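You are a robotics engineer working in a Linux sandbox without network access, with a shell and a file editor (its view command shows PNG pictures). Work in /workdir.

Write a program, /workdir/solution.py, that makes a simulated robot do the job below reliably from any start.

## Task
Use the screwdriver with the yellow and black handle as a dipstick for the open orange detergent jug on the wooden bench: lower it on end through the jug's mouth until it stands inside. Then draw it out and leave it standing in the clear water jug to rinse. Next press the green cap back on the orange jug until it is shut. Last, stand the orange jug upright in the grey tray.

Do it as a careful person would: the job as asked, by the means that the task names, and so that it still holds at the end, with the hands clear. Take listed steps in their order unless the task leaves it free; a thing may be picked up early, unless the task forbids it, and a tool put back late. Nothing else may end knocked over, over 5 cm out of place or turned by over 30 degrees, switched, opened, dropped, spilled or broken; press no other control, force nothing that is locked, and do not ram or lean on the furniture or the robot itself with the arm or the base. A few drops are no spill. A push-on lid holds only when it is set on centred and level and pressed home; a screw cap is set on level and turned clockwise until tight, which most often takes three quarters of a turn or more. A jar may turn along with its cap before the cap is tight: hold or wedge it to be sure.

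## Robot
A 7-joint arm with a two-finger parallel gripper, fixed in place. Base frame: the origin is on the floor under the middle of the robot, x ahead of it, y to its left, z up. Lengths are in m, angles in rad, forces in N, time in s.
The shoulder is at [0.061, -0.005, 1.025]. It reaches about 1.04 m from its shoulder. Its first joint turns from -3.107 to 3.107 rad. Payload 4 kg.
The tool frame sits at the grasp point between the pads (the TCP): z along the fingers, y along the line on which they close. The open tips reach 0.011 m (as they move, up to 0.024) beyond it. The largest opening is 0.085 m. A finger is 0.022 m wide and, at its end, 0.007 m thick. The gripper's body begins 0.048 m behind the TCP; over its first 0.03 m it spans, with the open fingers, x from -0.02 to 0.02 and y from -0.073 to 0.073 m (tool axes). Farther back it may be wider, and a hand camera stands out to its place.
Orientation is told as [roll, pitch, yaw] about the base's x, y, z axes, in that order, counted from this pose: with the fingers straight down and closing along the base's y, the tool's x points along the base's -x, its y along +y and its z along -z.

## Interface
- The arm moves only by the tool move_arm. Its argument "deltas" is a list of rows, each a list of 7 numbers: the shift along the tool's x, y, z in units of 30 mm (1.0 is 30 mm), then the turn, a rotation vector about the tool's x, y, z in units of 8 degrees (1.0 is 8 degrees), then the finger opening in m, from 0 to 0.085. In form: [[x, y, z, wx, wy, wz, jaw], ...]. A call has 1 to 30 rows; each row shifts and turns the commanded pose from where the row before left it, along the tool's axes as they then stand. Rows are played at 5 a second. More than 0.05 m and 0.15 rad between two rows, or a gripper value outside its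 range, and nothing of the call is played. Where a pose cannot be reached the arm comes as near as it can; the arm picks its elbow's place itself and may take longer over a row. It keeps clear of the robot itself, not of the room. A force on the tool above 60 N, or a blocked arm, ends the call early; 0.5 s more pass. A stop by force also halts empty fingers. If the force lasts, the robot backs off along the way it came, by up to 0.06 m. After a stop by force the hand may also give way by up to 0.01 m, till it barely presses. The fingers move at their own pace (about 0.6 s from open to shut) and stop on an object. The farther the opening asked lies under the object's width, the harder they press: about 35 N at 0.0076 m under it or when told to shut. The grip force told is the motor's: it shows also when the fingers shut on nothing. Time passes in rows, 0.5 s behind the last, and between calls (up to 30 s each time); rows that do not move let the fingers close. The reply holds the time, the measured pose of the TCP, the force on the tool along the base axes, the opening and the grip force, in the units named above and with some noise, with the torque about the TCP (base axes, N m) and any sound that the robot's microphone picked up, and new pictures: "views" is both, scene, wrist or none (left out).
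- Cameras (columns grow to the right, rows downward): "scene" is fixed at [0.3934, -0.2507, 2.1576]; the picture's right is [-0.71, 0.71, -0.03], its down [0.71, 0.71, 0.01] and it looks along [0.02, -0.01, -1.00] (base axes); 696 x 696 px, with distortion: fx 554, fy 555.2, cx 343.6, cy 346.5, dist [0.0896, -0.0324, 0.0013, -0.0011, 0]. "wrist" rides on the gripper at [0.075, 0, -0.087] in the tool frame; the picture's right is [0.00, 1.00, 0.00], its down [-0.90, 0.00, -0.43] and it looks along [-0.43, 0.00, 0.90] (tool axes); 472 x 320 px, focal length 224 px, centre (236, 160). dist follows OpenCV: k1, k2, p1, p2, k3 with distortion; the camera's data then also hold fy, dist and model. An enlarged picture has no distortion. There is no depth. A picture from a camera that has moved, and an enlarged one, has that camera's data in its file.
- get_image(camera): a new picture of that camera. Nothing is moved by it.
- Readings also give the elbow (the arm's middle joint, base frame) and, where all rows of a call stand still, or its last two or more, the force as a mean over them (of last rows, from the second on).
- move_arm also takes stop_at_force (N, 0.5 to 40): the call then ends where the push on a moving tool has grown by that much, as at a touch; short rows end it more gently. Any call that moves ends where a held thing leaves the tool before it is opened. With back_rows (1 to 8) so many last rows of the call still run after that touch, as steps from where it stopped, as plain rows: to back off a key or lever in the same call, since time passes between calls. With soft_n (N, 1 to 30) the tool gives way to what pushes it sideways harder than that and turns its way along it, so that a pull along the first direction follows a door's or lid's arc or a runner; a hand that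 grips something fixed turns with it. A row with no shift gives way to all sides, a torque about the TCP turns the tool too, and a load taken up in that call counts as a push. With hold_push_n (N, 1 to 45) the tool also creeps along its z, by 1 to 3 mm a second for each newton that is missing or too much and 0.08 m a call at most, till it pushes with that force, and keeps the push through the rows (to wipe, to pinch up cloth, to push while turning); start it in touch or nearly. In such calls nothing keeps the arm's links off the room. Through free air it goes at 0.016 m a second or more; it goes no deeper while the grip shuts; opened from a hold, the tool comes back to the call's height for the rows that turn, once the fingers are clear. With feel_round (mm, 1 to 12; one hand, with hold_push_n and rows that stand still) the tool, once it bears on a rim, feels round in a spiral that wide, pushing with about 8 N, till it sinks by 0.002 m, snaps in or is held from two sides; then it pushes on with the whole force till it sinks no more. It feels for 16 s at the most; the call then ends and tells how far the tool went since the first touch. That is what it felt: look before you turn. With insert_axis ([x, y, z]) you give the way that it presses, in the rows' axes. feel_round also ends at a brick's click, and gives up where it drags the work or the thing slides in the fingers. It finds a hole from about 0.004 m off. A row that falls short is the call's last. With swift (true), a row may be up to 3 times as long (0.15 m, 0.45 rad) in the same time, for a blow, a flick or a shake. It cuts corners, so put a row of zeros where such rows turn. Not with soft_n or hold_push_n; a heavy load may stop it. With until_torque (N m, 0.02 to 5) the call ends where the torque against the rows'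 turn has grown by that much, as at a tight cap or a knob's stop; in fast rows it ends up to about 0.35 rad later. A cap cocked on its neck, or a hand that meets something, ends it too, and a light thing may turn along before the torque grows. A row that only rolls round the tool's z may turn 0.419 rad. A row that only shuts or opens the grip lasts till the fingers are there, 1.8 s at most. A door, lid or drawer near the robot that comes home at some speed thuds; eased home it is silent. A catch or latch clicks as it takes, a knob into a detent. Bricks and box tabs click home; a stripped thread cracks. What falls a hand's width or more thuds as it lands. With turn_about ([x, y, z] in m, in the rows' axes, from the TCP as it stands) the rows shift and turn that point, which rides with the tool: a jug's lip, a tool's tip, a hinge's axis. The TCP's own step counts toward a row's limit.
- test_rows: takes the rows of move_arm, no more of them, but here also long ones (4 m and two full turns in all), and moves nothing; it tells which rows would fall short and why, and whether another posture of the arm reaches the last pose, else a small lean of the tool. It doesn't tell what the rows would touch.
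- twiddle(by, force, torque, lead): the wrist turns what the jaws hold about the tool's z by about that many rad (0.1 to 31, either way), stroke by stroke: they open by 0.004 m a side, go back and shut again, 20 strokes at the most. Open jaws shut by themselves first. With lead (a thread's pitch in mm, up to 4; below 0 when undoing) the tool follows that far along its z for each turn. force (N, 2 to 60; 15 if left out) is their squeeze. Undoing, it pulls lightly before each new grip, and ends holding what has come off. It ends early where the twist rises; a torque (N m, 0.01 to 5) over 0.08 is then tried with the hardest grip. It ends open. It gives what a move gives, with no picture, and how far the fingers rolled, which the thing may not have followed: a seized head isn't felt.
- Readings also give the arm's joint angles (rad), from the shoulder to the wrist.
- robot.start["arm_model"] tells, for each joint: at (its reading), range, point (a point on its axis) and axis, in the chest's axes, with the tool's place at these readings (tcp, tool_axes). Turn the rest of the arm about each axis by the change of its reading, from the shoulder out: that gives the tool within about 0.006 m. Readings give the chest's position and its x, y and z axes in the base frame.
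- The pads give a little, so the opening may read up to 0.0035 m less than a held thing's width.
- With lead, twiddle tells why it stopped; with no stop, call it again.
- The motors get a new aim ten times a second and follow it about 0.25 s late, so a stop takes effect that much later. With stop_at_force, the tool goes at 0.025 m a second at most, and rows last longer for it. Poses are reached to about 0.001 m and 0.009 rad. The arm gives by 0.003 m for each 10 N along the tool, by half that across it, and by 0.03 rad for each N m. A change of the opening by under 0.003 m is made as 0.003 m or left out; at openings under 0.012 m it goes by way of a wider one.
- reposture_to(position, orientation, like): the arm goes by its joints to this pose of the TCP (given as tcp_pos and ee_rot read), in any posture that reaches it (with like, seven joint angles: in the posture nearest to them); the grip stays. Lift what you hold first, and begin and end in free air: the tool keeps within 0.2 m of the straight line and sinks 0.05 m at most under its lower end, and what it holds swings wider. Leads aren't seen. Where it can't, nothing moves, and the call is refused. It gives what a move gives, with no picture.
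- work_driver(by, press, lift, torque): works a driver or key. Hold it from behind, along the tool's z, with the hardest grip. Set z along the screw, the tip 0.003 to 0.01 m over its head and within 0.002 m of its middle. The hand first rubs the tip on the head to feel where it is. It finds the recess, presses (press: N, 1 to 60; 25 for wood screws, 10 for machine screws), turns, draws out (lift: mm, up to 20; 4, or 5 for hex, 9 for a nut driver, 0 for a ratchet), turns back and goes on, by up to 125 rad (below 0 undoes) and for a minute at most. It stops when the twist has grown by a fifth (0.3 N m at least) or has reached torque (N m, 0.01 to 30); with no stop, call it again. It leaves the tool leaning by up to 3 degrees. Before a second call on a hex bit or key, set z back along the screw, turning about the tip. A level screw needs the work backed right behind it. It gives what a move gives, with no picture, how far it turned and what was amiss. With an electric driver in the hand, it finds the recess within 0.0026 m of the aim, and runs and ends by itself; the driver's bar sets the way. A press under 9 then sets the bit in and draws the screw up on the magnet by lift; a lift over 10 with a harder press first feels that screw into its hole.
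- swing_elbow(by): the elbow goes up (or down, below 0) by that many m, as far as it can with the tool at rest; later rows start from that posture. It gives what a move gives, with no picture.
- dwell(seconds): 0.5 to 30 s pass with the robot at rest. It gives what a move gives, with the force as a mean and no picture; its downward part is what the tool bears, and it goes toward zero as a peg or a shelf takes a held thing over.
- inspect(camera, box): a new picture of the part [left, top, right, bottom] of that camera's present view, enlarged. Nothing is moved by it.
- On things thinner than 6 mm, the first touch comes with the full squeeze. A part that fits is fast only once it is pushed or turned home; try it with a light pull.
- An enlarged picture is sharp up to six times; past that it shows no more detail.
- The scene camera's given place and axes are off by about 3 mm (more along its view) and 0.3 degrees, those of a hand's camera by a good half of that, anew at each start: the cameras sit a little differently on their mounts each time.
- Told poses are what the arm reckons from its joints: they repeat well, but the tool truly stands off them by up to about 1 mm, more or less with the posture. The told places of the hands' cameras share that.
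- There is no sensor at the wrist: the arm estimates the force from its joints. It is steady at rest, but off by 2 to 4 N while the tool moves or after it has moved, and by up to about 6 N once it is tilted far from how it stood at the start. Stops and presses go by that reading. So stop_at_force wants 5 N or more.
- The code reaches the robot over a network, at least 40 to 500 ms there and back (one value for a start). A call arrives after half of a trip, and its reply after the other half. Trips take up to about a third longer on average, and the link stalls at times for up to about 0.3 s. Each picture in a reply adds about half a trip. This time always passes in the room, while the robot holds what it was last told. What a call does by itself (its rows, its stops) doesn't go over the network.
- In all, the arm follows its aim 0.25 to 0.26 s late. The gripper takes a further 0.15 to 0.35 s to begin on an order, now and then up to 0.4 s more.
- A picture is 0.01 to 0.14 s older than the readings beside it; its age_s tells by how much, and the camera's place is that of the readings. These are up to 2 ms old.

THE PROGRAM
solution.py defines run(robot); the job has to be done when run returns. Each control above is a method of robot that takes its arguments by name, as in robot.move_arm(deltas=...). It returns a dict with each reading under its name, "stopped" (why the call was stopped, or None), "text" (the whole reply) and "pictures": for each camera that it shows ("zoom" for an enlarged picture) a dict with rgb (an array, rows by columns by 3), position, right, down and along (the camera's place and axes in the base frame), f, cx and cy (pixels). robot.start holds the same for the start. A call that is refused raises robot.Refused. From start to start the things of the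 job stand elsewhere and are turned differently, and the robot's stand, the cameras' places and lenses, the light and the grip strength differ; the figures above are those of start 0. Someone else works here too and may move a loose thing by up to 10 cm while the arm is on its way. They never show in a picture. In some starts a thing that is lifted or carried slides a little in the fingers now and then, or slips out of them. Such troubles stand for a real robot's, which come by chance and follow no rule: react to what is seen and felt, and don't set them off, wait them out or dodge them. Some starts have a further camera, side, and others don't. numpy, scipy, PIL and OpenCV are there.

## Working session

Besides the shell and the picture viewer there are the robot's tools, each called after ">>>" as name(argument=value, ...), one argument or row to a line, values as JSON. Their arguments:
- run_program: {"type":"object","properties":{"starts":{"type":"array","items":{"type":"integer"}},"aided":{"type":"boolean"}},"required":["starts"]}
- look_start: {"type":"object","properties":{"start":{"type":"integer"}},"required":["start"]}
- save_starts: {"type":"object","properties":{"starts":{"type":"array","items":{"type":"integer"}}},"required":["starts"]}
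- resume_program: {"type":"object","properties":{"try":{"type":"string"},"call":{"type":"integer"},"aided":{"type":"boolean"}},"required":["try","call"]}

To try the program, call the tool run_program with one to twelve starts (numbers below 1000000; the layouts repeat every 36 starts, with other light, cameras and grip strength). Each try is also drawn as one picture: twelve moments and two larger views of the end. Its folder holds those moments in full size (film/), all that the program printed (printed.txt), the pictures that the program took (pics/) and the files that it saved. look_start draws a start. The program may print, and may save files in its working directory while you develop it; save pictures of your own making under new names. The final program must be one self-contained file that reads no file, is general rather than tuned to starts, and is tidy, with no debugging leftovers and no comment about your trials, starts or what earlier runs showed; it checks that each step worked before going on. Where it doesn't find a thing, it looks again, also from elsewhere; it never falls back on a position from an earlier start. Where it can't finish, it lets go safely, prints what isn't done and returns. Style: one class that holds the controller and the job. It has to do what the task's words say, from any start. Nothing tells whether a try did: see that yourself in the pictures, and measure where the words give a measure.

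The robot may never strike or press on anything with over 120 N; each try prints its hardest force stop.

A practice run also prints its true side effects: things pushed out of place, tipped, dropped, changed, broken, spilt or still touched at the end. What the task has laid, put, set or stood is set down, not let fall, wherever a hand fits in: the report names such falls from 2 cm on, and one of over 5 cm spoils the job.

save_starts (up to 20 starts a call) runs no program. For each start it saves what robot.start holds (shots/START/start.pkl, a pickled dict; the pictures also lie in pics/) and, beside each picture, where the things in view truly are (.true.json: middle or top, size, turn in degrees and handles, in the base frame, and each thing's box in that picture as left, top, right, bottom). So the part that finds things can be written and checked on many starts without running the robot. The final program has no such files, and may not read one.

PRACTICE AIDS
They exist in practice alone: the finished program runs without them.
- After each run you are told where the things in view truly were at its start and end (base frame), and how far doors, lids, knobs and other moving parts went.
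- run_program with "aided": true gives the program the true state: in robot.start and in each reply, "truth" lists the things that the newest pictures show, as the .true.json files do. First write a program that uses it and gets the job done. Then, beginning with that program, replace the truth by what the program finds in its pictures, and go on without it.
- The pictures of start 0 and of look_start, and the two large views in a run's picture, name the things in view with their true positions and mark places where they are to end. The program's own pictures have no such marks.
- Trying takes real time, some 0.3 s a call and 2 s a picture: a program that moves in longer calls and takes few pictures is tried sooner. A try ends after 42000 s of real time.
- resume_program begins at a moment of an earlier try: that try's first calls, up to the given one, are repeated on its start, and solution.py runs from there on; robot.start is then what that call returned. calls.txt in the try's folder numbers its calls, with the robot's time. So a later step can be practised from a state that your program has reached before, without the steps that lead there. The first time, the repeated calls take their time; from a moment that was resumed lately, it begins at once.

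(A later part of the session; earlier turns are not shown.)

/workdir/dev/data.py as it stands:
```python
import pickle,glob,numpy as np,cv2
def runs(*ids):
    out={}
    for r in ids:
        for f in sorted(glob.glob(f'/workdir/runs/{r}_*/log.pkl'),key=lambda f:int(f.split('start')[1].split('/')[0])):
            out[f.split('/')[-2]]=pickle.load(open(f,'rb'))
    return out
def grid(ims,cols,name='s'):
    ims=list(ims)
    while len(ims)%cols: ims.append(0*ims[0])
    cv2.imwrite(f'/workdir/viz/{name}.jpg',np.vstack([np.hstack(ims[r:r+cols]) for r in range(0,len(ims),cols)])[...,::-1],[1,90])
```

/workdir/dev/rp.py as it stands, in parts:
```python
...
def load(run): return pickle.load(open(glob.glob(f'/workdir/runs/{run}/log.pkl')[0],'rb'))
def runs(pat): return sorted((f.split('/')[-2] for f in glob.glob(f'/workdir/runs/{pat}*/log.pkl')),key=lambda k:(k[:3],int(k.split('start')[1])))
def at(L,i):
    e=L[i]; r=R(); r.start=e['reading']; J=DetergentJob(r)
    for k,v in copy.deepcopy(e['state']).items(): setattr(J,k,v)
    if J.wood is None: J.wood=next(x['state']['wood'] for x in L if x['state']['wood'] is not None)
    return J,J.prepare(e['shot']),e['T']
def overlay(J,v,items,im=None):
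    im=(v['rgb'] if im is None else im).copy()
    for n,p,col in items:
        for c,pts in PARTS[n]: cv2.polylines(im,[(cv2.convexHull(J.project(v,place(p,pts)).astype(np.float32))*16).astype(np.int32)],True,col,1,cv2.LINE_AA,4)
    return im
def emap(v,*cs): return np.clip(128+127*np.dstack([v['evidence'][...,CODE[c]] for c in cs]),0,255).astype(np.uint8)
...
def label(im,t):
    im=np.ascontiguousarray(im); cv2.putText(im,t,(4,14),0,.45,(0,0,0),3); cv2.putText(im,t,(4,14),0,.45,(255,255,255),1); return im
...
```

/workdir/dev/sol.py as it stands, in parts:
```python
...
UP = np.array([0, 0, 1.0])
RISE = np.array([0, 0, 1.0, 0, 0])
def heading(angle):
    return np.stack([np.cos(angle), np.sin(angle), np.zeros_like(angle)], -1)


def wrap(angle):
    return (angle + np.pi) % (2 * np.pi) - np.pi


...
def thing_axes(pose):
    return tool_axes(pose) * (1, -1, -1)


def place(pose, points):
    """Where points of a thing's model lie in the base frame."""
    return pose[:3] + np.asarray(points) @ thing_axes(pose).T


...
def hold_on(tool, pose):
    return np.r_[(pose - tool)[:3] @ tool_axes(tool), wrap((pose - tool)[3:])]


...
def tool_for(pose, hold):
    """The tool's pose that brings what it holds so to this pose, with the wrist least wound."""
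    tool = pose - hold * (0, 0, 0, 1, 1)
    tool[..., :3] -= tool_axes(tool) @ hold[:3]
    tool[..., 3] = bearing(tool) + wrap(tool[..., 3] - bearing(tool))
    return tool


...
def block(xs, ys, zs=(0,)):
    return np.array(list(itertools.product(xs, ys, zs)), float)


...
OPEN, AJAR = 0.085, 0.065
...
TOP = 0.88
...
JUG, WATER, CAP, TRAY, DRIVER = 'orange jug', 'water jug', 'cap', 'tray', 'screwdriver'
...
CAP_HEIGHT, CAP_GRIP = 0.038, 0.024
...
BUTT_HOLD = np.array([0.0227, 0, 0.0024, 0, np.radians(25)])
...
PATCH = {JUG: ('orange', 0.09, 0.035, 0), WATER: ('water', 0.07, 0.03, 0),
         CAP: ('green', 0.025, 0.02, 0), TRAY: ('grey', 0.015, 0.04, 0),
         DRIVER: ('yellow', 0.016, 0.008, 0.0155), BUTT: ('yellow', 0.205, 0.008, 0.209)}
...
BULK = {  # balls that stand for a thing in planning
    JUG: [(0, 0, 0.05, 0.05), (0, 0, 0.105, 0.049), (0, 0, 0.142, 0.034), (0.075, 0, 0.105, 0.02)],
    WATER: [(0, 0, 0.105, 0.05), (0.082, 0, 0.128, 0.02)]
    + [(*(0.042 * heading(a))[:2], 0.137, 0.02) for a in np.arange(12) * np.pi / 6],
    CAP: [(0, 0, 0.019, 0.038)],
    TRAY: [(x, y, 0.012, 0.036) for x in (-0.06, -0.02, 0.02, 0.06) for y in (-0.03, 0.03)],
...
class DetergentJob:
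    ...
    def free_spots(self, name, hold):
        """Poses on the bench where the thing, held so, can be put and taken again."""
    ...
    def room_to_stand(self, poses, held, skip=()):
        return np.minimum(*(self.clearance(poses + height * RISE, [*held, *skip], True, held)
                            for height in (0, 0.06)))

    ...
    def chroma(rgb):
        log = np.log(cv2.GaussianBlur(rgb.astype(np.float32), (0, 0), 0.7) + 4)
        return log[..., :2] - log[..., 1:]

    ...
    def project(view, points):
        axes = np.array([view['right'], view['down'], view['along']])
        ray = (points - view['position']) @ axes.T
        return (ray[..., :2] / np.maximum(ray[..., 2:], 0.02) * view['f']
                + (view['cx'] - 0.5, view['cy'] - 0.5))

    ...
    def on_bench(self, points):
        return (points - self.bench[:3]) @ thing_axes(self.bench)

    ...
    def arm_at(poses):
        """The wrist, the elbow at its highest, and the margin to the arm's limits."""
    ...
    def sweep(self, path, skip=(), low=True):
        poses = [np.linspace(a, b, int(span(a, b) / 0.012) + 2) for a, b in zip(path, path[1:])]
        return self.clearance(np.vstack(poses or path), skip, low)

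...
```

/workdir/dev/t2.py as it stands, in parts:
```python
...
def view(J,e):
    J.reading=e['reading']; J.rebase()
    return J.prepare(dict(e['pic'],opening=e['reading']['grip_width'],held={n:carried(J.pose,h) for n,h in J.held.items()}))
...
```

```bash
cd /workdir; cat dev/dbg.py; cat dev/rp.py; cat dev/ed.py; cat dev/sum.py; cat dev/x1.py; cat dev/fake.py; ls runs | tail -40
```

```text
"""logging wrapper: prints what the controller believes against the truth (if given); never feeds the truth back"""
import sys,pickle,traceback,numpy as np,sol
from sol import *
np.set_printoptions(precision=3,suppress=True,linewidth=250)
NAMES={JUG:('detergent jug',.0228),WATER:('water jug',.022),CAP:('detergent jug cap',0),TRAY:('odds and ends tray',0),DRIVER:('flat screwdriver',.104)}
def tpose(o,n):
    c=np.array(o['centre']); a=np.radians(o['yaw'])
    if n==DRIVER:
        d=np.array(o['handles'][0])-c; d/=np.linalg.norm(d); return np.r_[c+d*.104,np.arctan2(d[1],d[0]),np.arcsin(d[2])]
    return np.r_[(c-NAMES[n][1]*heading(a))[:2],c[2]-o['size'][2]/2,a,np.radians(o['tilt'])]
def mm(x): return (np.array(x)*1000).round().astype(int)
class Dbg(DetergentJob):
    def __init__(s,robot):
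        s.log=[]; s.T={}; s.f=open('log.txt','w'); s.calls=0; super().__init__(robot)
    def say(s,*a): print('%.0f'%s.reading['time_s'],*a,file=s.f,flush=True)
    def stack(s): return '/'.join(f.name for f in traceback.extract_stack() if f.filename.endswith('sol.py') and f.name not in('run','look','shoot','observe','move','feel','look_at'))
    def play(s,rows,views='none',**k):
        r=super().play(rows,views,**k); s.calls+=1
        h=[l for l in r['text'].splitlines() if l.startswith('heard')]
        if h: s.say('HEARD',h,s.stack())
        if r['stopped'] and 'as much as' not in r['stopped']: s.say('STOP',r['stopped'])
        if r.get('truth'): s.T={n:tpose(o,n) for o in r['truth'] for n in NAMES if NAMES[n][0]==o['name']}
        return r
    def move(s,*g,**k):
        ok=super().move(*g,**k); r=s.reading
        s.say(' mv',s.stack(),g[-1],len(g),'err',mm(r['tcp_pos']-g[-1][:3]),r['ft_force'],r['grip_width'],'' if ok else 'TOUCH'); return ok
    def grip(s,o):
        w=super().grip(o); s.say(' grip',o,w,s.reading['grasp_force']); return w
    def shoot(s):
        p=super().shoot(); s.log.append(dict(tag=s.stack(),shot=p,T=dict(s.T),reading={k:v for k,v in s.reading.items() if k not in('pictures','truth')},
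            state=pickle.loads(pickle.dumps({k:getattr(s,k) for k in('pose','things','held','bench','wood','mount')})))); s.say('PIC',len(s.log)-1,s.stack()); return p
    def locate(s,views,n,*a,**k):
        old=s.things.get(n); ok=super().locate(views,n,*a,**k); p=s.things.get(n)
        s.say('  loc',n,ok,p,'moved',None if old is None else mm((p-old)[:3]),*(('err',mm((p-s.T[n])[:3]),round(np.degrees(wrap(p[3]-s.T[n][3])))) if n in s.T and ok else ()))
        return ok
    def fit_held(s,v):
        super().fit_held(v)
        if len(s.held)==1:
            (n,h),=s.held.items(); p=carried(s.pose,h); e=()
            if n in s.T: t=s.T[n]; e=('err',mm((p-t)[:3]))+(('tip',mm(place(p,(-LENGTH,0,0))+s.skew*LENGTH*tool_axes(s.pose)[:,1]-place(t,(-LENGTH,0,0)))) if n==DRIVER else ('true tilt',round(np.degrees(t[4]))))
            s.say('  held',n,mm(h[:3]),'%.1f %.1f'%(np.degrees(h[4]),np.degrees(p[4])),*e)
    def is_below(s,v,jug):
        s.say('  below',jug,'%.2f'%s.match(s.unhidden([v],jug,s.things[jug]),jug,s.things[jug],PATCH[jug][0])); return super().is_below(v,jug)
    def get_clear(s):
        s.say('CLEAR',[t for _,t in s.steps_left()]); super().get_clear()
def run(robot,cls=Dbg):
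    J=cls(robot); import builtins; sol.print=lambda *a:(builtins.print('%.0f'%J.reading['time_s'],*a),J.say('TROUBLE',*a))
    try: J.run()
    except Exception: traceback.print_exc(file=J.f); print(traceback.format_exc()[-400:])
    finally: J.f.close(); pickle.dump(J.log,open('log.pkl','wb'))
"""replay helpers for logs written by dbg.py"""
import sys,glob,pickle,copy,time,numpy as np,cv2,sol
from sol import *
from data import grid
np.set_printoptions(precision=3,suppress=True,linewidth=220)
class R: Refused=KeyError
def load(run): return pickle.load(open(glob.glob(f'/workdir/runs/{run}/log.pkl')[0],'rb'))
def runs(pat): return sorted((f.split('/')[-2] for f in glob.glob(f'/workdir/runs/{pat}*/log.pkl')),key=lambda k:(k[:3],int(k.split('start')[1])))
def at(L,i):
    e=L[i]; r=R(); r.start=e['reading']; J=DetergentJob(r)
    for k,v in copy.deepcopy(e['state']).items(): setattr(J,k,v)
    if J.wood is None: J.wood=next(x['state']['wood'] for x in L if x['state']['wood'] is not None)
    return J,J.prepare(e['shot']),e['T']
def overlay(J,v,items,im=None):
    im=(v['rgb'] if im is None else im).copy()
    for n,p,col in items:
        for c,pts in PARTS[n]: cv2.polylines(im,[(cv2.convexHull(J.project(v,place(p,pts)).astype(np.float32))*16).astype(np.int32)],True,col,1,cv2.LINE_AA,4)
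    return im
def emap(v,*cs): return np.clip(128+127*np.dstack([v['evidence'][...,CODE[c]] for c in cs]),0,255).astype(np.uint8)
def mm(x): return (np.array(x)*1000).round().astype(int)
def label(im,t):
    im=np.ascontiguousarray(im); cv2.putText(im,t,(4,14),0,.45,(0,0,0),3); cv2.putText(im,t,(4,14),0,.45,(255,255,255),1); return im
if __name__=='__main__':  # rp.py COLS run:i,j,k ...  (belief red, truth green)
    ims=[]
    for a in sys.argv[2:]:
        run,ids=a.split(':'); L=load(run)
        for i in map(int,ids.split(',')):
            J,v,T=at(L,i); S=L[min(i+1,len(L)-1)]['state']
            ims.append(label(overlay(J,v,[(n,p,(255,0,0)) for n,p in {**J.things,**v['held']}.items()]),f'{run} {i} '+L[i]['tag'][-40:]))
    grid(ims,int(sys.argv[1]))
import re
F='/workdir/dev/sol.py'
def sub(a,b,n=1):
    s=open(F).read(); assert s.count(a)==n or (n==0 and a in s),(s.count(a),a); open(F,'w').write(s.replace(a,b))
def meth(name,text):
    """replace a method (text may hold several, or be empty)"""
    s=open(F).read(); m=re.search(r'(    @staticmethod\n)?    def %s\(.*?(?=\n    @staticmethod\n|\n    def |\n    # ----|\n\ndef run)'%name,s,re.S); assert m,name
    text=text.strip('\n')
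    open(F,'w').write(s[:m.start()]+(text+'\n' if text else '')+s[m.end()+(0 if text else 1):])
"""short digest of log.txt files: troubles, sounds, big errors"""
import sys,glob,re
for pat in sys.argv[1:]:
  for f in sorted(glob.glob(f'/workdir/runs/{pat}*/log.txt'),key=lambda f:int(f.split('start')[1].split('/')[0])):
    out=[]; L=open(f).read().splitlines(); pic=''
    for i,l in enumerate(L):
        t=l.split()[0] if l.split() else ''
        if 'PIC' in l: pic=l.split()[2]
        if 'TROUBLE' in l or 'STOP' in l or 'Error' in l: out.append(l[:110])
        elif 'HEARD' in l: out.append(t+' '+re.search(r"heard: ([^']*)",l).group(1)[:30]+'@'+l.split('/')[-1]+(' F%s'%re.search(r', (-?[\d.]+)\] [\d.]+ ',L[i+1]).group(1) if ' mv' in L[i+1] else ''))
        elif 'below' in l and 'mv' not in l: out.append('below '+l.split()[-1])
        elif '  loc' in l:
            n=l.split('loc ')[1].split(' True')[0].split(' False')[0]
            if 'False' in l: out.append(f'{t} P{pic} NOT {n}'); continue
            m=re.search(r'moved \[([^\]]*)\]',l)
            if m and max(abs(int(x)) for x in m.group(1).split())>20: out.append(f'{t} P{pic} MOVED {n} [{m.group(1)}]')
            m=re.search(r'err \[([^\]]*)\]',l)
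            if m and max(abs(int(x)) for x in m.group(1).split())>9: out.append(f'{t} P{pic} err {n} [{m.group(1)}]')
        elif '  held' in l:
            m=re.search(r'tip \[([^\]]*)\]',l)
            if m and max(abs(int(x)) for x in m.group(1).split())>14: out.append(f'{t} P{pic} tip [{m.group(1)}]')
        elif ' grip 0 ' in l and not any('grip' in o for o in out): out.append('grip '+l.split()[-1])
        elif 'set_cap_on' in l and 'TOUCH' in l: out.append('capz '+re.search(r'err \[([^\]]*)\]',l).group(1).split()[-1])
        elif 'pick_up_driver/set_down' in l: out.append('reloc')
    print(f.split('/')[-2],' | '.join(out).replace('TROUBLE Trouble','T')[:520])
"""resumed experiment: hook the cap on with deliberate offsets"""
from dbg import *
import dbg
def restore(J,run,i):
    e=pickle.load(open(f'/workdir/runs/{run}/log.pkl','rb'))[i]
    for k,v in e['state'].items(): setattr(J,k,v)
    J.rebase(); J.jaw=0 if J.held else OPEN
class X(Dbg):
    def run(s):
        restore(s,'012_start22',17); s.dipped=s.rinsing=True
        for dx,dy in [(0,0),(0,3),(0,-3),(3,3),(-3,-3),(0,5),(0,-5),(5,0),(-5,0),(-3,4),(3,-4)]:
            az=s.approach(JUG,s.plan_capping)[0][3]; j0=s.T[JUG].copy()
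            s.things[JUG]=s.things[JUG]+np.r_[(dx*heading(az)+dy*heading(az+np.pi/2))/1000,0,0]
            s.move(s.cap_over_neck(az,*CAPPING[0]),step=.02); s.fit_held(s.look())
            tilted,*hooking,seated=(s.cap_over_neck(az,*st) for st in CAPPING[1:])
            s.settle(tilted); ok=s.move(*hooking,step=.008,stop_at_force=10)
            s.feel(seated-.012*RISE,6,step=.002); h=mm(s.pose[2]-seated[2]); s.look()
            print(dx,dy,ok,'height',h,'cap z',s.T[CAP][2].round(3),'tilt',np.degrees(s.T[CAP][4]).round(),'jug moved',mm((s.T[JUG]-j0)[:3]),np.degrees(s.T[JUG][4]).round(),s.shut)
            s.move(s.pose+.05*RISE,step=.008)
def run(robot): dbg.run(robot,X)
"""planning test with a kinematic stub and true poses"""
import sys,json,time,numpy as np,cam,sol
from sol import *
np.set_printoptions(precision=3,suppress=True,linewidth=200)
off=json.load(open('/workdir/dev/off.json'))
LAY=json.load(open('/workdir/dev/layouts.json'))
NAMES={JUG:('detergent jug',.0228),WATER:('water jug',.022),CAP:('detergent jug cap',0),TRAY:('odds and ends tray',0),DRIVER:('flat screwdriver',.104)}
def tpose(T,n):
    k,o=NAMES[n]; t=T[k]; a=np.radians(t['yaw']); p=np.array(t['centre'])-o*heading(a)
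    return np.array([p[0],p[1],TOP+PATCH[n][3],a+(np.pi if n==DRIVER else 0),0])
class R:
    Refused=KeyError
class Fake(DetergentJob):
    def __init__(s,i,seed=None):
        r=R(); r.start=cam.start(i); r.start.pop('pictures'); s.first=True; super().__init__(r); s.reading=dict(r.start)
        s.T={n:tpose(LAY[str(i)],n) for n in NAMES}; u,v=off[str(i)]; s.B=np.r_[cam.uv2xy(u,.457+v),TOP,-np.pi/4,0]; s.notes=[]; s.len=0; s.minroom=1; s.carry=0; s.over=0
        if seed is not None:
            g=np.random.default_rng(seed*100+i); s.bench=s.B
            for _ in range(200):
                n=THINGS[g.integers(5)]; p=s.T[n]+np.r_[heading(g.uniform(0,7))*g.uniform(.04,.1),g.normal()*.3,0]
                b=np.array(BULK[n]); P=place(p,b[:,:3]); L=s.on_bench(P)
                if (L[:,0]-b[:,3]*.8).min()<0 or (L[:,0]+b[:,3]).max()>.29 or (abs(L[:,1])+b[:,3]).max()>.52: continue
                if all((apart(P[:,None],place(s.T[m],np.array(BULK[m])[:,:3]))-b[:,3:]-np.array(BULK[m])[:,3]).min()>.015 for m in THINGS if m!=n): s.T[n]=p; s.notes.append('mv '+n); break
            s.bench=BENCH_SIDE
    def rebase(s):
        if s.first: s.first=False; super().rebase()
    def move(s,*goals,**k):
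        for g in goals:
            d=span(s.pose,g); s.len+=d; s.carry+=d*bool(s.held); s.over=max(s.over,s.overhang(g)); s.pose=g.copy()
        s.reading.update(tcp_pos=s.pose[:3],elbow=s.arm_at(s.pose[None])[1][0]); return True
    def feel(s,goal,force,step=.005):
        if step<.004: s.move(goal+.013*RISE); return False
        return s.move(goal)
    def play(s,rows,**k): return s.reading
    def grip(s,o):
        s.jaw=o; w=o or (0 if sys._getframe(1).f_code.co_name!='take' else WIDTH[sys._getframe(1).f_locals['names'][0]]); s.reading['grip_width']=w; return w
    def survey(s):
        for p in place(s.bench,SURVEYS[0]): s.travel(tool_for(np.r_[p,s.bench[3],.52],CAMERA))
        if not s.things: s.things=s.T; s.bench=s.B
    def look(s): pass
    def observe(s,n):
        if n==DRIVER and s.things[n][4]<1: s.things[n][4]=0
    def update(s,*a): pass
    def fit_held(s,*a): pass
    def check_jug_follows(s,*a): pass
    def is_below(s,*a): return True
    def plan_lying_grasp(s):
        p=super().plan_lying_grasp()
        if len(p)>2: s.notes.append('shift %.2f t%.1f'%(span(p[1],p[2]),p[1][4]))
        return p
    def route(s,g,skip):
        r=super().route(g,skip)
        if len(r)>2: s.notes.append('%dvia'%(len(r)-1))
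        return r
    def choose(s,paths,costs,skip=(),low=False):
        p=super().choose(paths,costs,skip,low); r=s.sweep(p,skip,low).min()
        if r<.02: s.notes.append('%s %.0f'%(sys._getframe(1).f_code.co_name,r*1000))
        return p
    def press_cap(s): s.reading['ft_force']=[0,0,50]; super().press_cap()
if __name__=='__main__':
  sol.ATTEMPTS=1; Fake.give_up=lambda s:None
  seed=None if sys.argv[1]=='-' else int(sys.argv[1])
  for i in map(int,sys.argv[2:] or range(36)):
    t=time.time(); f=Fake(i,seed); f.run()
    if f.over>.05 or f.len>12.3 or any('via' in n or 'plan' in n or 'look' in n for n in f.notes) or f.steps_left(): print(i,'len %.1f carry %.2f over %.2f'%(f.len,f.carry,f.over),f.notes,'%.0fs'%(time.time()-t))
011_start15
011_start16
011_start17
011_start18
011_start19
011_start20
012_start21
012_start22
012_start23
012_start24
012_start25
012_start26
012_start27
012_start28
013_start22
014_start22
015_start22
016_start22
017_start21
017_start29
017_start30
017_start31
017_start32
017_start33
017_start34
017_start35
old08_start1
old08_start2
old08_start3
old08_start4
old08_start5
old08_start6
old09_start10
old09_start11
old09_start12
old09_start13
old09_start14
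old09_start7
old09_start8
old09_start9
```

```bash
cd /workdir/dev; cat > d34.py <<'E'
from rp import *
L=load('017_start34'); J,v,T=at(L,4)
print(L[4]['tag'],J.things,J.bench)
for n,p in J.things.items(): print(n,J.on_bench(p[:3]),np.degrees(wrap(p[3]-J.bench[3])))
J.reading=dict(J.reading,grip_width=AJAR)
pose=J.things[DRIVER]
g=tool_for(pose,BUTT_HOLD); print('butt',g,J.sweep([g+.06*RISE,g],skip=[DRIVER]).min(),J.arm_at(g[None])[2])
spots=J.free_spots(DRIVER,BUTT_HOLD); print(len(spots)); print(np.c_[J.on_bench(spots[:,:3]),np.degrees(wrap(spots[:,3]-J.bench[3]))][:40])
for turn,tilt,depth in itertools.product((0,np.pi),(0,.2,-.2,.45,.7),(.044,.03)):
    grasp=tool_for(np.r_[place(pose,(-depth,0,0)),pose[3]+turn,tilt],np.array([0,0,.011,0,0]))
    room=J.sweep([grasp+.06*RISE,grasp],skip=[DRIVER]).min()
    hold=hold_on(grasp,pose); goals=tool_for(spots,hold)
    print(round(turn),tilt,depth,'%.3f'%room,J.arm_at(grasp[None])[2],J.room_to_stand(goals,{DRIVER:hold}).max() if len(spots) else None)
E
timeout 200 python d34.py; head -30 ../runs/017_start34/log.txt | cut -c1-220
```

```text
survey {'orange jug': array([ 0.444, -0.443,  0.88 ,  1.878,  0.   ]), 'water jug': array([ 0.222, -0.608,  0.88 ,  5.356,  0.   ]), 'cap': array([ 0.51 , -0.203,  0.88 ,  0.   ,  0.   ]), 'tray': array([ 0.721, -0.158,  0.88 ,  0.886,  0.   ]), 'screwdriver': array([ 0.232, -0.453,  0.895,  3.934,  0.   ])} [ 0.351 -0.285  0.88  -0.783  0.   ]
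orange jug [ 0.177 -0.047  0.   ] 152.435070629306
water jug [ 0.136 -0.32   0.   ] -8.287816968304819
cap [0.055 0.17  0.   ] 44.8567605512173
tray [0.173 0.351 0.   ] 95.63788716582484
screwdriver [ 0.034 -0.204  0.015] -89.7135211024346
butt [ 0.246 -0.439  0.907 -2.349 -0.436] -0.011415127764263615 [0.133]
0
[]
0 0 0.044 0.041 [0.2] None
0 0 0.03 0.033 [0.199] None
0 0.2 0.044 0.057 [0.215] None
0 0.2 0.03 0.047 [0.215] None
0 -0.2 0.044 0.017 [0.176] None
0 -0.2 0.03 0.009 [0.173] None
0 0.45 0.044 0.051 [0.209] None
0 0.45 0.03 0.061 [0.209] None
0 0.7 0.044 0.034 [0.192] None
0 0.7 0.03 0.041 [0.196] None
3 0 0.044 0.058 [0.177] None
3 0 0.03 0.060 [0.171] None
3 0.2 0.044 0.054 [0.153] None
3 0.2 0.03 0.044 [0.148] None
3 -0.2 0.044 0.044 [0.204] None
3 -0.2 0.03 0.052 [0.198] None
3 0.45 0.044 0.037 [0.127] None
3 0.45 0.03 0.027 [0.123] None
3 0.7 0.044 0.010 [0.096] None
3 0.7 0.03 0.005 [0.091] None
0 CLEAR ['standing the screwdriver in the orange jug', 'standing the screwdriver in the water jug', 'pressing the cap shut', 'standing the orange jug in the tray']
1  mv get_clear [ 0.375  0.034  1.236  3.14  -0.002] 1 err [0 0 0] [0.1, -0.1, -0.1] 0.085 
2  grip 0.085 0.085 0.0
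10  mv survey/travel [ 0.495 -0.114  1.267 -0.785  0.52 ] 1 err [0 0 0] [-0.9, 1.9, 0.0] 0.085 
11 PIC 0 survey
14  mv survey/travel [ 0.305 -0.305  1.267 -0.785  0.52 ] 1 err [-1  0  0] [0.9, 0.6, 0.7] 0.085 
14 PIC 1 survey
17  mv survey/travel [ 0.114 -0.495  1.267 -0.785  0.52 ] 1 err [ 1 -1  1] [-0.6, 3.0, -0.2] 0.085 
18 PIC 2 survey
18   loc orange jug True [ 0.444 -0.443  0.88   1.878  0.   ] moved None err [-5 -2  1] -1
18   loc water jug True [ 0.222 -0.608  0.88   5.356  0.   ] moved None err [-2 -3  0] -1
18   loc cap True [ 0.51  -0.203  0.88   0.     0.   ] moved None
18   loc tray True [ 0.721 -0.158  0.88   0.886  0.   ] moved None err [-2 -4  0] 0
18   loc screwdriver True [ 0.231 -0.453  0.895  3.927  0.   ] moved None err [-4 -2  0] -1
24  mv dip/stand_driver_in/take_driver/pick_up_driver/look_down_at/travel [ 0.289 -0.354  1.045 -0.996  0.45 ] 1 err [2 0 0] [-0.8, 1.4, 2.2] 0.085 
25 PIC 3 dip/stand_driver_in/take_driver/pick_up_driver/look_down_at
25   loc screwdriver True [ 0.232 -0.453  0.895  3.934  0.   ] moved [1 0 0] err [-3 -2  0] 0
26  grip 0.065 0.0651 0.0
26 TROUBLE Trouble: no room to take the screwdriver
26 CLEAR ['standing the screwdriver in the orange jug', 'standing the screwdriver in the water jug', 'pressing the cap shut', 'standing the orange jug in the tray']
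28  grip 0.085 0.085 0.1
32  mv survey/travel [ 0.526 -0.078  1.267 -0.783  0.52 ] 1 err [0 0 0] [-0.4, 1.8, -1.3] 0.085 
35 PIC 4 survey
37  mv survey/travel [ 0.336 -0.269  1.267 -0.783  0.52 ] 1 err [-1  1  0] [0.4, 2.8, -0.4] 0.085 
40 PIC 5 survey
44  mv survey/travel [ 0.145 -0.461  1.267 -0.783  0.52 ] 1 err [1 1 0] [-1.4, 1.1, -1.1] 0.085 
47 PIC 6 survey
47   loc orange jug True [ 0.444 -0.443  0.88   1.866  0.   ] moved [ 0 -1  0] err [-5 -2  1] -2
47   loc water jug True [ 0.219 -0.608  0.88   5.389  0.   ] moved [-3  0  0] err [-5 -3  0] 1
47   loc cap True [ 0.51  -0.203  0.88   0.     0.   ] moved [0 0 0]
```

```bash
cd /workdir/dev; timeout 100 python rp.py 3 017_start34:0,1,2,3,4,5
```

```text
(no output)
```

View /workdir/viz/s.jpg

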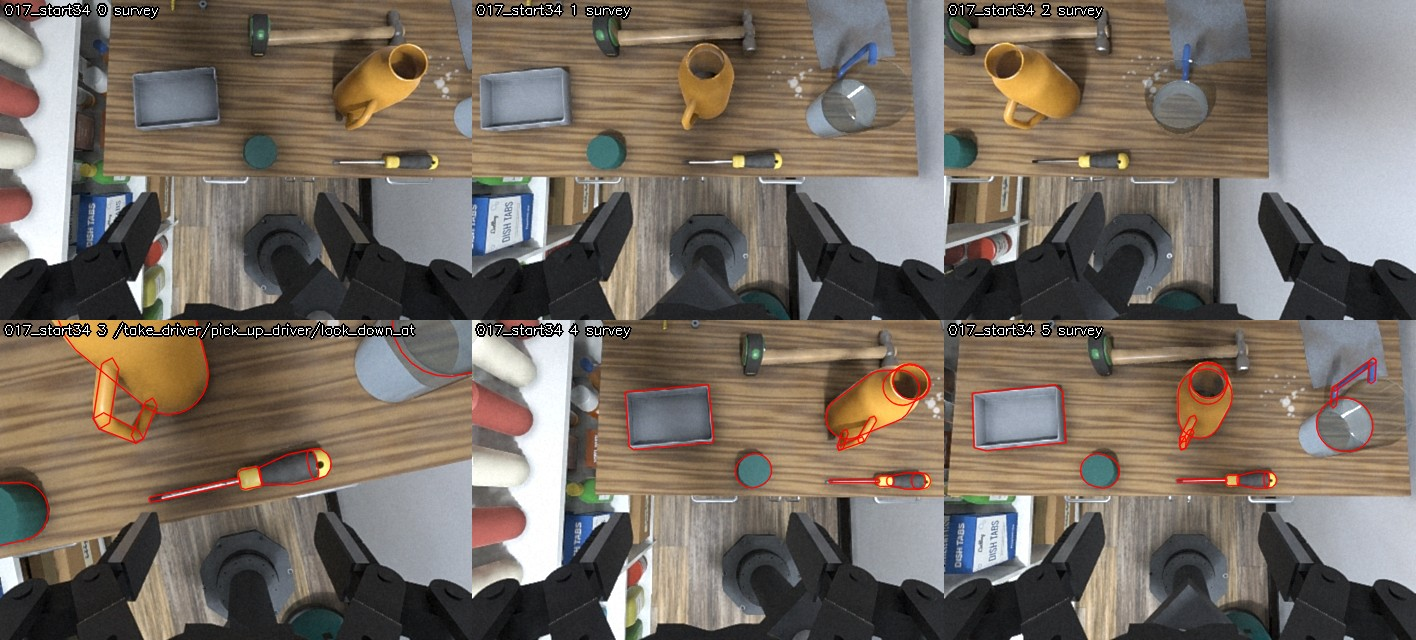

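```bash
cd /workdir/dev; cat > d34.py <<'E'
from rp import *
L=load('017_start34'); J,v,T=at(L,4)
J.reading=dict(J.reading,grip_width=AJAR)
self=J; name=DRIVER; hold=BUTT_HOLD
for xs,ys,da in((np.arange(0.06, 0.24, 0.03),np.arange(-0.4, 0.41, 0.04),15),(np.arange(0.03, 0.26, 0.02),np.arange(-0.46, 0.47, 0.02),10)):
  t=time.time()
  xy = block(xs, ys, [PATCH[name][3]])
  spots = np.array([(*point, angle, 0) for point in place(self.bench, xy) for angle in np.radians(np.arange(0, 360, da))])
  balls = np.array(BULK[name])[:, :3]
  inward = self.on_bench(spots[:, None, :3] + balls @ thing_axes(spots).swapaxes(1, 2))[..., 0]
  spots = spots[(inward.min(1) > 0.03) & (inward.max(1) < 0.27)]
  tools = tool_for(spots, hold)
  r=np.concatenate([self.room_to_stand(tools[i:i+500], {name: hold}) for i in range(0,len(tools),500)]); a=self.arm_at(tools)[2]
  m=np.minimum(r,a)
  print(len(spots),time.time()-t)
  for i in np.argsort(-m)[:8]: print(J.on_bench(spots[i,:3]),round(np.degrees(wrap(spots[i,3]-J.bench[3]))),'%.3f %.3f'%(r[i],a[i]))
E
timeout 200 python d34.py
```

```text
1407 0.19861626625061035
[0.21  0.16  0.015] 105 0.023 0.057
[ 0.06  -0.16   0.015] -165 0.022 0.078
[ 0.06  -0.2    0.015] 180 0.021 0.032
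[0.15  0.16  0.015] 120 0.021 0.137
[ 0.06  -0.12   0.015] 135 0.019 0.070
[ 0.06  -0.12   0.015] -90 0.019 0.151
[0.21  0.12  0.015] 105 0.017 0.072
[ 0.06  -0.2    0.015] -165 0.016 0.095
9306 1.2473790645599365
[ 0.03  -0.18   0.015] -175 0.053 0.052
[ 0.03  -0.46   0.015] 165 0.043 0.061
[ 0.03  -0.16   0.015] -175 0.043 0.043
[ 0.03  -0.44   0.015] 175 0.041 0.097
[ 0.03  -0.46   0.015] 175 0.041 0.102
[ 0.05  -0.18   0.015] -175 0.041 0.047
[ 0.03  -0.2    0.015] -175 0.040 0.061
[ 0.03  -0.12   0.015] -95 0.040 0.167
```

```bash
cd /workdir/dev; grep -n "PIC\|TROUBLE\|STOP\|HEARD" ../runs/017_start35/log.txt | cut -c1-150 | head -60; sed -n '/PIC 16/,/TROUBLE.*slipped/p' ../runs/017_start35/log.txt | cut -c1-200 | head -30
```

```text
5:12 PIC 0 survey
7:16 PIC 1 survey
9:20 PIC 2 survey
16:28 PIC 3 dip/stand_driver_in/take_driver/pick_up_driver/look_down_at
20:38 PIC 4 dip/stand_driver_in/take_driver/pick_up_driver/approach
25:47 PIC 5 dip/stand_driver_in/take_driver
28:56 PIC 6 dip/stand_driver_in/look_aslant_at
33:62 PIC 7 dip/stand_driver_in
43:81 PIC 8 dip/stand_driver_in
47:85 PIC 9 rinse/stand_driver_in/take_driver/draw_driver_from/approach
53:103 PIC 10 rinse/stand_driver_in/take_driver
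54:103 TROUBLE Trouble: the screwdriver is not seen in the fingers
58:112 PIC 11 survey
60:116 PIC 12 survey
62:121 PIC 13 survey
68:131 PIC 14 rinse/stand_driver_in/look_aslant_at
72:136 PIC 15 rinse/stand_driver_in
82:156 PIC 16 rinse/stand_driver_in
86:166 PIC 17 shut_jug/take_cap/look_down_at
89:170 PIC 18 shut_jug/take_cap/approach
93:177 PIC 19 shut_jug/take_cap
96:182 STOP stopped in row 6: the held thing left the tool; the commanded pose is now the measured one
98:184 TROUBLE Trouble: the cap slipped from the fingers
103:192 PIC 20 survey
105:195 PIC 21 survey
107:199 PIC 22 survey
114:207 PIC 23 survey
116:211 PIC 24 survey
118:214 PIC 25 survey
120:221 PIC 26 survey
128:237 PIC 27 shut_jug/take_cap/look_down_at
131:240 PIC 28 shut_jug/take_cap/approach
135:246 PIC 29 shut_jug/take_cap
139:253 PIC 30 shut_jug/set_cap_on/approach
143:256 PIC 31 shut_jug/set_cap_on
149:266 TROUBLE Trouble: the cap is caught on the rim
153:276 PIC 32 survey
155:281 PIC 33 survey
157:286 PIC 34 survey
163:293 PIC 35 survey
165:297 PIC 36 survey
167:302 PIC 37 survey
169:308 PIC 38 survey
174:308 TROUBLE Trouble: not seen: screwdriver
177:320 PIC 39 survey
179:325 PIC 40 survey
181:329 PIC 41 survey
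187:336 PIC 42 survey
189:340 PIC 43 survey
191:345 PIC 44 survey
193:351 PIC 45 survey
198:351 TROUBLE Trouble: not seen: screwdriver
207:385 PIC 46 survey
209:389 PIC 47 survey
211:393 PIC 48 survey
218:400 PIC 49 survey
220:403 PIC 50 survey
222:407 PIC 51 survey
224:412 PIC 52 survey
230:412 TROUBLE Trouble: not seen: water jug, screwdriver
156 PIC 16 rinse/stand_driver_in
156   loc screwdriver True [ 0.118 -0.698  1.085 -1.895  1.268] moved [ 2 -3 -4] err [1 1 0] 1
158  grip 0.085 0.0851 0.0
163  mv shut_jug/take_cap/look_down_at/travel [ 0.57  -0.173  1.029 -0.326  0.45 ] 1 err [-1  0 -1] [-0.9, 0.2, -0.5] 0.0851 
166 PIC 17 shut_jug/take_cap/look_down_at
166   loc cap True [ 0.597 -0.182  0.88   0.     0.   ] moved [-2  0  0] err [2 1 0] -135
168  mv shut_jug/take_cap/approach/travel [ 0.597 -0.182  0.964 -0.065  0.45 ] 1 err [0 1 0] [-1.5, 1.9, -0.5] 0.0851 
170 PIC 18 shut_jug/take_cap/approach
170   loc cap True [ 0.598 -0.182  0.88   0.     0.   ] moved [1 0 0] err [3 1 0] -135
174  mv shut_jug/take_cap/lower [ 0.598 -0.182  0.904 -0.065  0.45 ] 1 err [0 0 0] [-0.7, 1.4, -0.1] 0.0851 
176  grip 0 0.0709 34.8
177 PIC 19 shut_jug/take_cap
177   held cap [-12  -1  24] -25.8 0.2 err [ 3  0 -2] true tilt 0
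180  mv shut_jug/take_cap [ 0.598 -0.182  0.964 -0.065  0.45 ] 1 err [ 1  0 -1] [-1.2, 1.5, -0.5] 0.0699 
182 STOP stopped in row 6: the held thing left the tool; the commanded pose is now the measured one
184  grip 0.085 0.0851 0.0
184 TROUBLE Trouble: the cap slipped from the fingers
```

```bash
cd /workdir/dev; cat > c35.py <<'E'
from rp import *
L=load('017_start35'); ims=[]
for i,e in enumerate(L[:45]):
    if 'take_cap' in e['tag'] or (e['tag']=='survey' and i>15 and i<22):
        J,v,T=at(L,i); p=L[min(i+1,len(L)-1)]['state']['things'][CAP]
        c=J.project(v,p[:3]+.02*UP).astype(int)
        im=cv2.getRectSubPix(v['rgb'],(120,120),(float(c[0]),float(c[1])))
        ims.append(label(cv2.resize(im,(240,240),interpolation=cv2.INTER_CUBIC),str(i)))
grid(ims[:18],6)
E
timeout 100 python c35.py
```

```text
(no output)
```

View /workdir/viz/s.jpg

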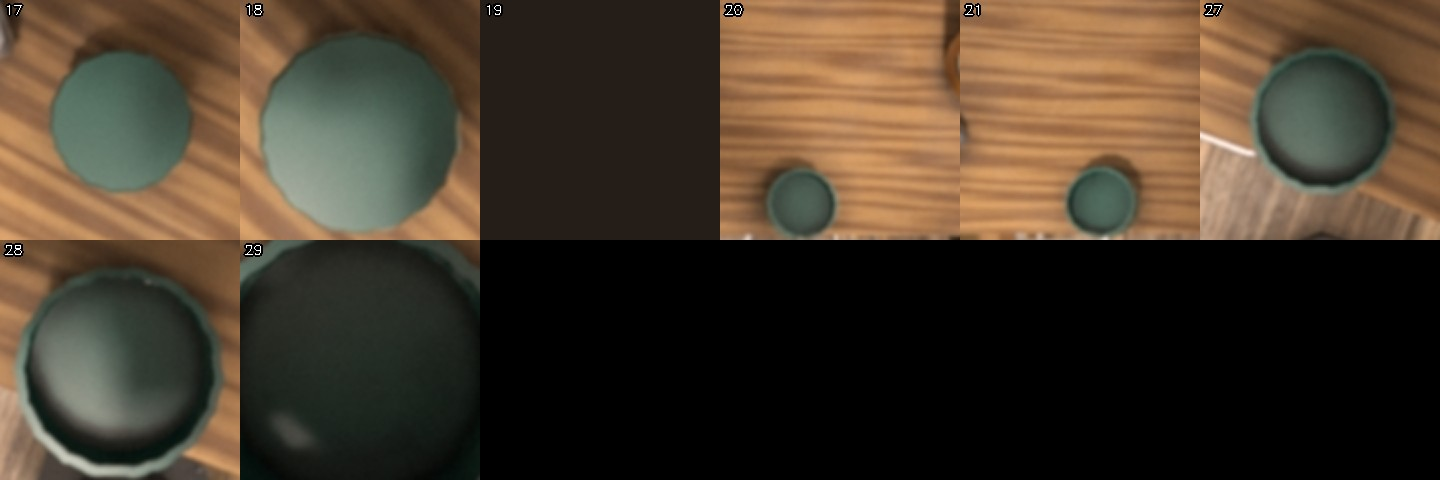

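```bash
cd /workdir/dev; sed -n '47,54p;158,174p' ../runs/017_start35/log.txt | cut -c1-200; cat > c35.py <<'E'
from rp import *
L=load('017_start35'); ims=[]
for i in (5,10,14,32,33,34):
    J,v,T=at(L,i)
    ims.append(label(overlay(J,v,[(n,p,(255,0,0)) for n,p in v['held'].items()]),str(i)))
    if i==10: ims.append(emap(v,'yellow','black','orange'))
    if i==34: ims.append(emap(v,'yellow','water','blue'))
grid(ims,4)
E
timeout 100 python c35.py
```

```text
85 PIC 9 rinse/stand_driver_in/take_driver/draw_driver_from/approach
85   loc screwdriver True [ 0.447 -0.482  1.092 -1.351  1.409] moved [ 0 -1  0] err [ 0  0 -1] -7
89  mv rinse/stand_driver_in/take_driver/draw_driver_from/lower [ 0.444 -0.468  1.075 -1.417  0.976] 1 err [-1 -1  0] [0.2, 2.2, -2.6] 0.0652 
91  grip 0 0.0336 34.5
94  mv rinse/stand_driver_in/take_driver/draw_driver_from/lower [ 0.441 -0.453  1.096 -1.417  1.138] 1 err [ 0 -1  0] [-0.5, 3.0, -3.8] 0.0336 
102  mv rinse/stand_driver_in/take_driver/draw_driver_from/lower [ 0.441 -0.453  1.261 -1.417  1.138] 1 err [-1 -3  0] [-0.5, 2.9, -3.9] 0.0336 
103 PIC 10 rinse/stand_driver_in/take_driver
103 TROUBLE Trouble: the screwdriver is not seen in the fingers
286   loc orange jug True [ 0.446 -0.467  0.88   4.436  0.   ] moved [ 4 -4  0] err [ 3 -1  1] -1
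286   loc water jug True [ 0.671 -0.04   0.88   2.352  0.   ] moved [535 602   0] err [536 603   0] -142
286   loc tray True [ 0.709 -0.047  0.88   1.616  0.   ] moved [-2 -4  0] err [2 1 0] 1
286   loc screwdriver False [ 0.652 -0.096  1.084 -1.894  1.24 ] moved [0 0 0]
292  mv survey/travel [ 0.191 -0.583  1.207 -0.785  0.52 ] 1 err [ 0  0 -1] [-1.0, 0.9, -0.3] 0.0712 
293 PIC 35 survey
296  mv survey/travel [ 0.347 -0.428  1.207 -0.785  0.52 ] 1 err [0 0 0] [-0.7, 0.8, -1.4] 0.0712 
297 PIC 36 survey
301  mv survey/travel [ 0.503 -0.272  1.207 -0.785  0.52 ] 1 err [0 0 0] [-1.5, 1.6, -0.7] 0.0712 
302 PIC 37 survey
305  mv survey/travel [ 0.658 -0.117  1.207 -0.785  0.52 ] 1 err [ 0  1 -2] [-0.1, 1.5, -1.3] 0.0712 
308 PIC 38 survey
308   loc orange jug True [ 0.447 -0.465  0.88   4.451  0.   ] moved [1 1 0] err [4 1 1] 0
308   loc water jug True [ 0.668 -0.043  0.88   2.364  0.   ] moved [-3 -3  0] err [533 600   0] -142
308   loc tray True [ 0.71  -0.046  0.88   1.601  0.   ] moved [1 1 0] err [3 2 0] 0
308   loc screwdriver False [ 0.649 -0.099  1.084 -1.894  1.24 ] moved [0 0 0]
308 TROUBLE Trouble: not seen: screwdriver
```

View /workdir/viz/s.jpg

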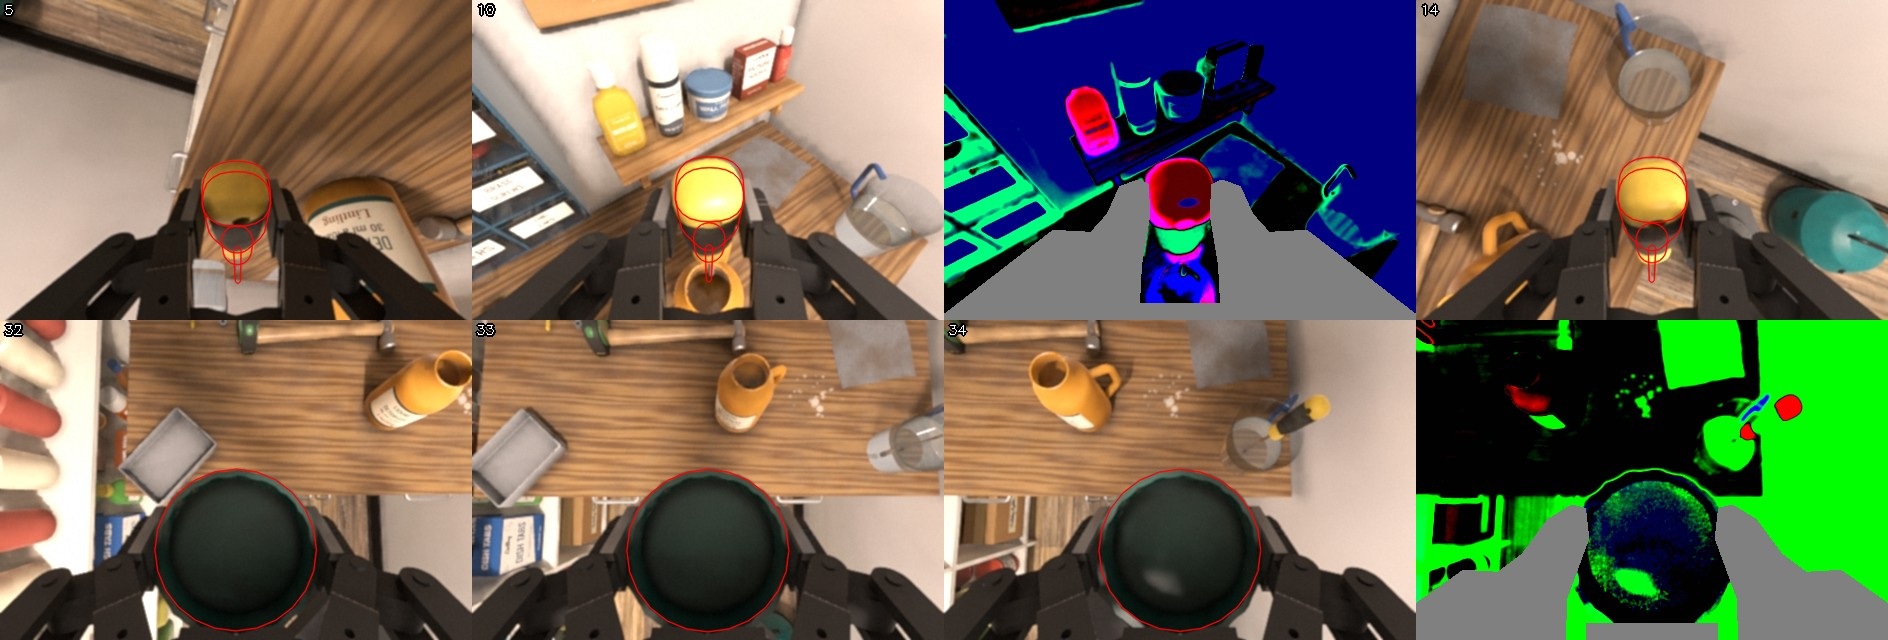

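```bash
cd /workdir; for r in 012_start23 012_start25 017_start30; do echo $r; grep -B3 -A0 "left the tool" runs/$r/log.txt | cut -c1-190; grep -A12 "slipped" runs/$r/log.txt | grep "loc.*\(screwdriver\|orange\)" | cut -c1-150; done; cd dev; python - <<'E'
from rp import *
L=load('017_start35'); J,v,T=at(L,10)
a,b=np.moveaxis(J.chroma(v['rgb'])-J.wood,2,0)
for y in range(165,225,8): print(v['rgb'][y,230],a[y,230].round(2),b[y,230].round(2))
print(J.wood)
E
```

```text
012_start23
223  mv stow_jug/lower [ 0.538 -0.436  1.056 -0.737  0.45 ] 1 err [0 0 0] [0.6, -0.4, 0.0] 0.0852 
225  grip 0 0.0728 31.5
228  mv stow_jug [ 0.538 -0.436  1.096 -0.737  0.45 ] 1 err [0 0 0] [0.8, 0.7, -5.5] 0.0708 
231 STOP stopped in row 11: the held thing left the tool; the commanded pose is now the measured one
231 TROUBLE Trouble: the arm was stopped in row 11: the held thing left the tool; the commanded pose is now the measured one
--
264   loc cap True [ 0.575 -0.361  1.032  0.     0.   ] moved [-2 -1 -2] err [ 0 -2  1] -128
267  mv stow_jug/lower [ 0.575 -0.361  1.056 -0.611  0.45 ] 1 err [0 0 0] [1.3, -0.6, -0.5] 0.0852 
269  grip 0 0.0728 31.5
271 STOP stopped in row 7: the held thing left the tool; the commanded pose is now the measured one
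271 TROUBLE Trouble: the arm was stopped in row 7: the held thing left the tool; the commanded pose is now the measured one
246   loc orange jug True [ 0.574 -0.357  0.88   0.898  0.   ] moved [35 80  0] err [-1  3  1] -4
290   loc orange jug True [ 0.571 -0.365  0.88   0.898  0.   ] moved [-4 -4  0] err [0 2 1] -4
012_start25
73  mv dip/stand_driver_in/take_driver/pick_up_driver [ 0.576 -0.423  0.967  1.08  -0.436] 1 err [0 0 0] [1.3, -0.9, -1.4] 0.034 
73 PIC 7 dip/stand_driver_in/take_driver
73   held screwdriver [20 -4  7] 25.0 -0.2 err [-3 -1 -3] tip [-10   2  -2]
76 STOP stopped in row 7: the held thing left the tool; the commanded pose is now the measured one
--
188  mv rinse/stand_driver_in/take_driver/draw_driver_from/lower [ 0.431 -0.388  1.075 -1.317  0.987] 1 err [ 0 -1  1] [0.8, 0.5, 2.1] 0.0655 
190  grip 0 0.0317 26.4
192  mv rinse/stand_driver_in/take_driver/draw_driver_from/lower [ 0.426 -0.375  1.096 -1.317  1.138] 1 err [0 0 2] [0.1, -2.2, 1.0] 0.0317 
194 STOP stopped in row 7: the held thing left the tool; the commanded pose is now the measured one
89   loc orange jug True [ 0.428 -0.382  0.88   0.602  0.   ] moved [-1  0  0] err [1 5 1] 0
208   loc orange jug True [ 0.429 -0.383  0.88   0.595  0.   ] moved [-1  4  0] err [2 4 1] -1
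017_start30
236  mv stow_jug/lower [ 0.376 -0.504  1.056 -0.484  0.45 ] 1 err [ 0 -1  0] [-0.8, -0.4, -0.7] 0.085 
238  grip 0 0.0718 43.5
240  mv stow_jug [ 0.376 -0.504  1.096 -0.484  0.45 ] 1 err [ 0 -1  0] [0.0, -0.5, -5.0] 0.0718 
242 STOP stopped in row 7: the held thing left the tool; the commanded pose is now the measured one
259   loc orange jug True [ 0.415 -0.462  0.88  -1.084  0.   ] moved [ -9 -16 -40] err [ 0 -6  1] 2
[255 255 109] -0.32 0.44
[255 254 110] -0.32 0.43
[253 254 110] -0.32 0.42
[254 254 119] -0.32 0.35
[254 255 140] -0.32 0.2
[255 255 169] -0.32 0.02
[255 255 135] -0.32 0.23
[255 244 105] -0.28 0.43
[0.323 0.386]
```

```bash
cd /workdir/dev; cat > c1.py <<'E'
from rp import *
def hollow(J,view,p):
    rings=p[:3]*(1,1,0)+(TOP+CAP_HEIGHT)*UP+np.arange(.016,.0355,.001)[:,None,None]*heading(np.arange(0,6.28,.2))
    light=cv2.remap(np.log(view['rgb'].mean(2).astype(np.float32)+10),J.project(view,rings).astype(np.float32),None,cv2.INTER_LINEAR)
    return np.median(light[:3].mean(0)-light[8:16].min(0)), np.median(light[15:].max(0)-light[8:16].min(0)),np.percentile(light[:3].mean(0)-light[8:16].min(0),25)
for r in runs('01[127]')+runs('old'):
    L=load(r); out=[]
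    for i,e in enumerate(L[:-1]):
        if e['tag'].endswith('take_cap/look_down_at') or e['tag'].endswith('take_cap/approach'):
            J,v,T=at(L,i); p=L[i+1]['state']['things'].get(CAP)
            if p is not None: out.append('%d:%.2f/%.2f/%.2f'%(i,*hollow(J,v,p)))
    if out: print(r,*out)
E
timeout 300 python c1.py
```

```text
011_start15 14:0.00/0.05/-0.03 15:-0.00/0.23/-0.04
011_start16 23:-0.01/0.04/-0.04 24:-0.05/0.18/-0.13
011_start17 14:0.05/0.02/-0.00 15:0.04/0.09/-0.01
011_start18 14:-0.00/0.06/-0.03 15:-0.00/0.08/-0.05
011_start19 17:-0.00/0.05/-0.05 18:0.01/0.10/-0.11
011_start20 14:0.09/0.02/-0.02 15:0.02/0.05/-0.02
012_start21 16:-0.00/0.03/-0.03 17:-0.02/0.08/-0.15
012_start22 14:0.01/0.05/-0.03 15:0.04/0.28/-0.01
012_start23 16:0.02/0.04/-0.01 17:0.02/0.08/-0.08
012_start24 17:-0.01/0.05/-0.03 18:-0.00/0.07/-0.11
012_start25 28:0.01/0.07/-0.01 29:-0.05/0.17/-0.15
012_start26 16:0.01/0.03/-0.02 17:0.02/0.08/-0.01
012_start27 16:-0.00/0.03/-0.04 17:-0.02/0.05/-0.07
012_start28 16:0.02/0.08/-0.02 17:-0.00/0.12/-0.09
017_start21 16:0.00/0.05/-0.04 17:-0.00/0.06/-0.11
017_start29 14:0.05/0.04/-0.01 15:-0.09/0.36/-0.18
017_start30 19:-0.03/0.11/-0.05 20:0.05/0.09/-0.01
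017_start31 19:0.04/0.03/-0.01 20:0.01/0.03/-0.07
017_start32 14:-0.00/0.03/-0.03 15:-0.00/0.04/-0.05
017_start33 16:0.02/0.06/-0.02 17:0.00/0.06/-0.04
017_start35 17:0.04/0.02/-0.02 18:0.17/0.03/-0.03 27:0.54/0.54/0.46 28:0.59/1.00/0.43 67:0.61/0.56/0.42 68:0.60/1.02/0.46 107:0.51/0.48/0.33 108:0.78/0.94/0.57
```

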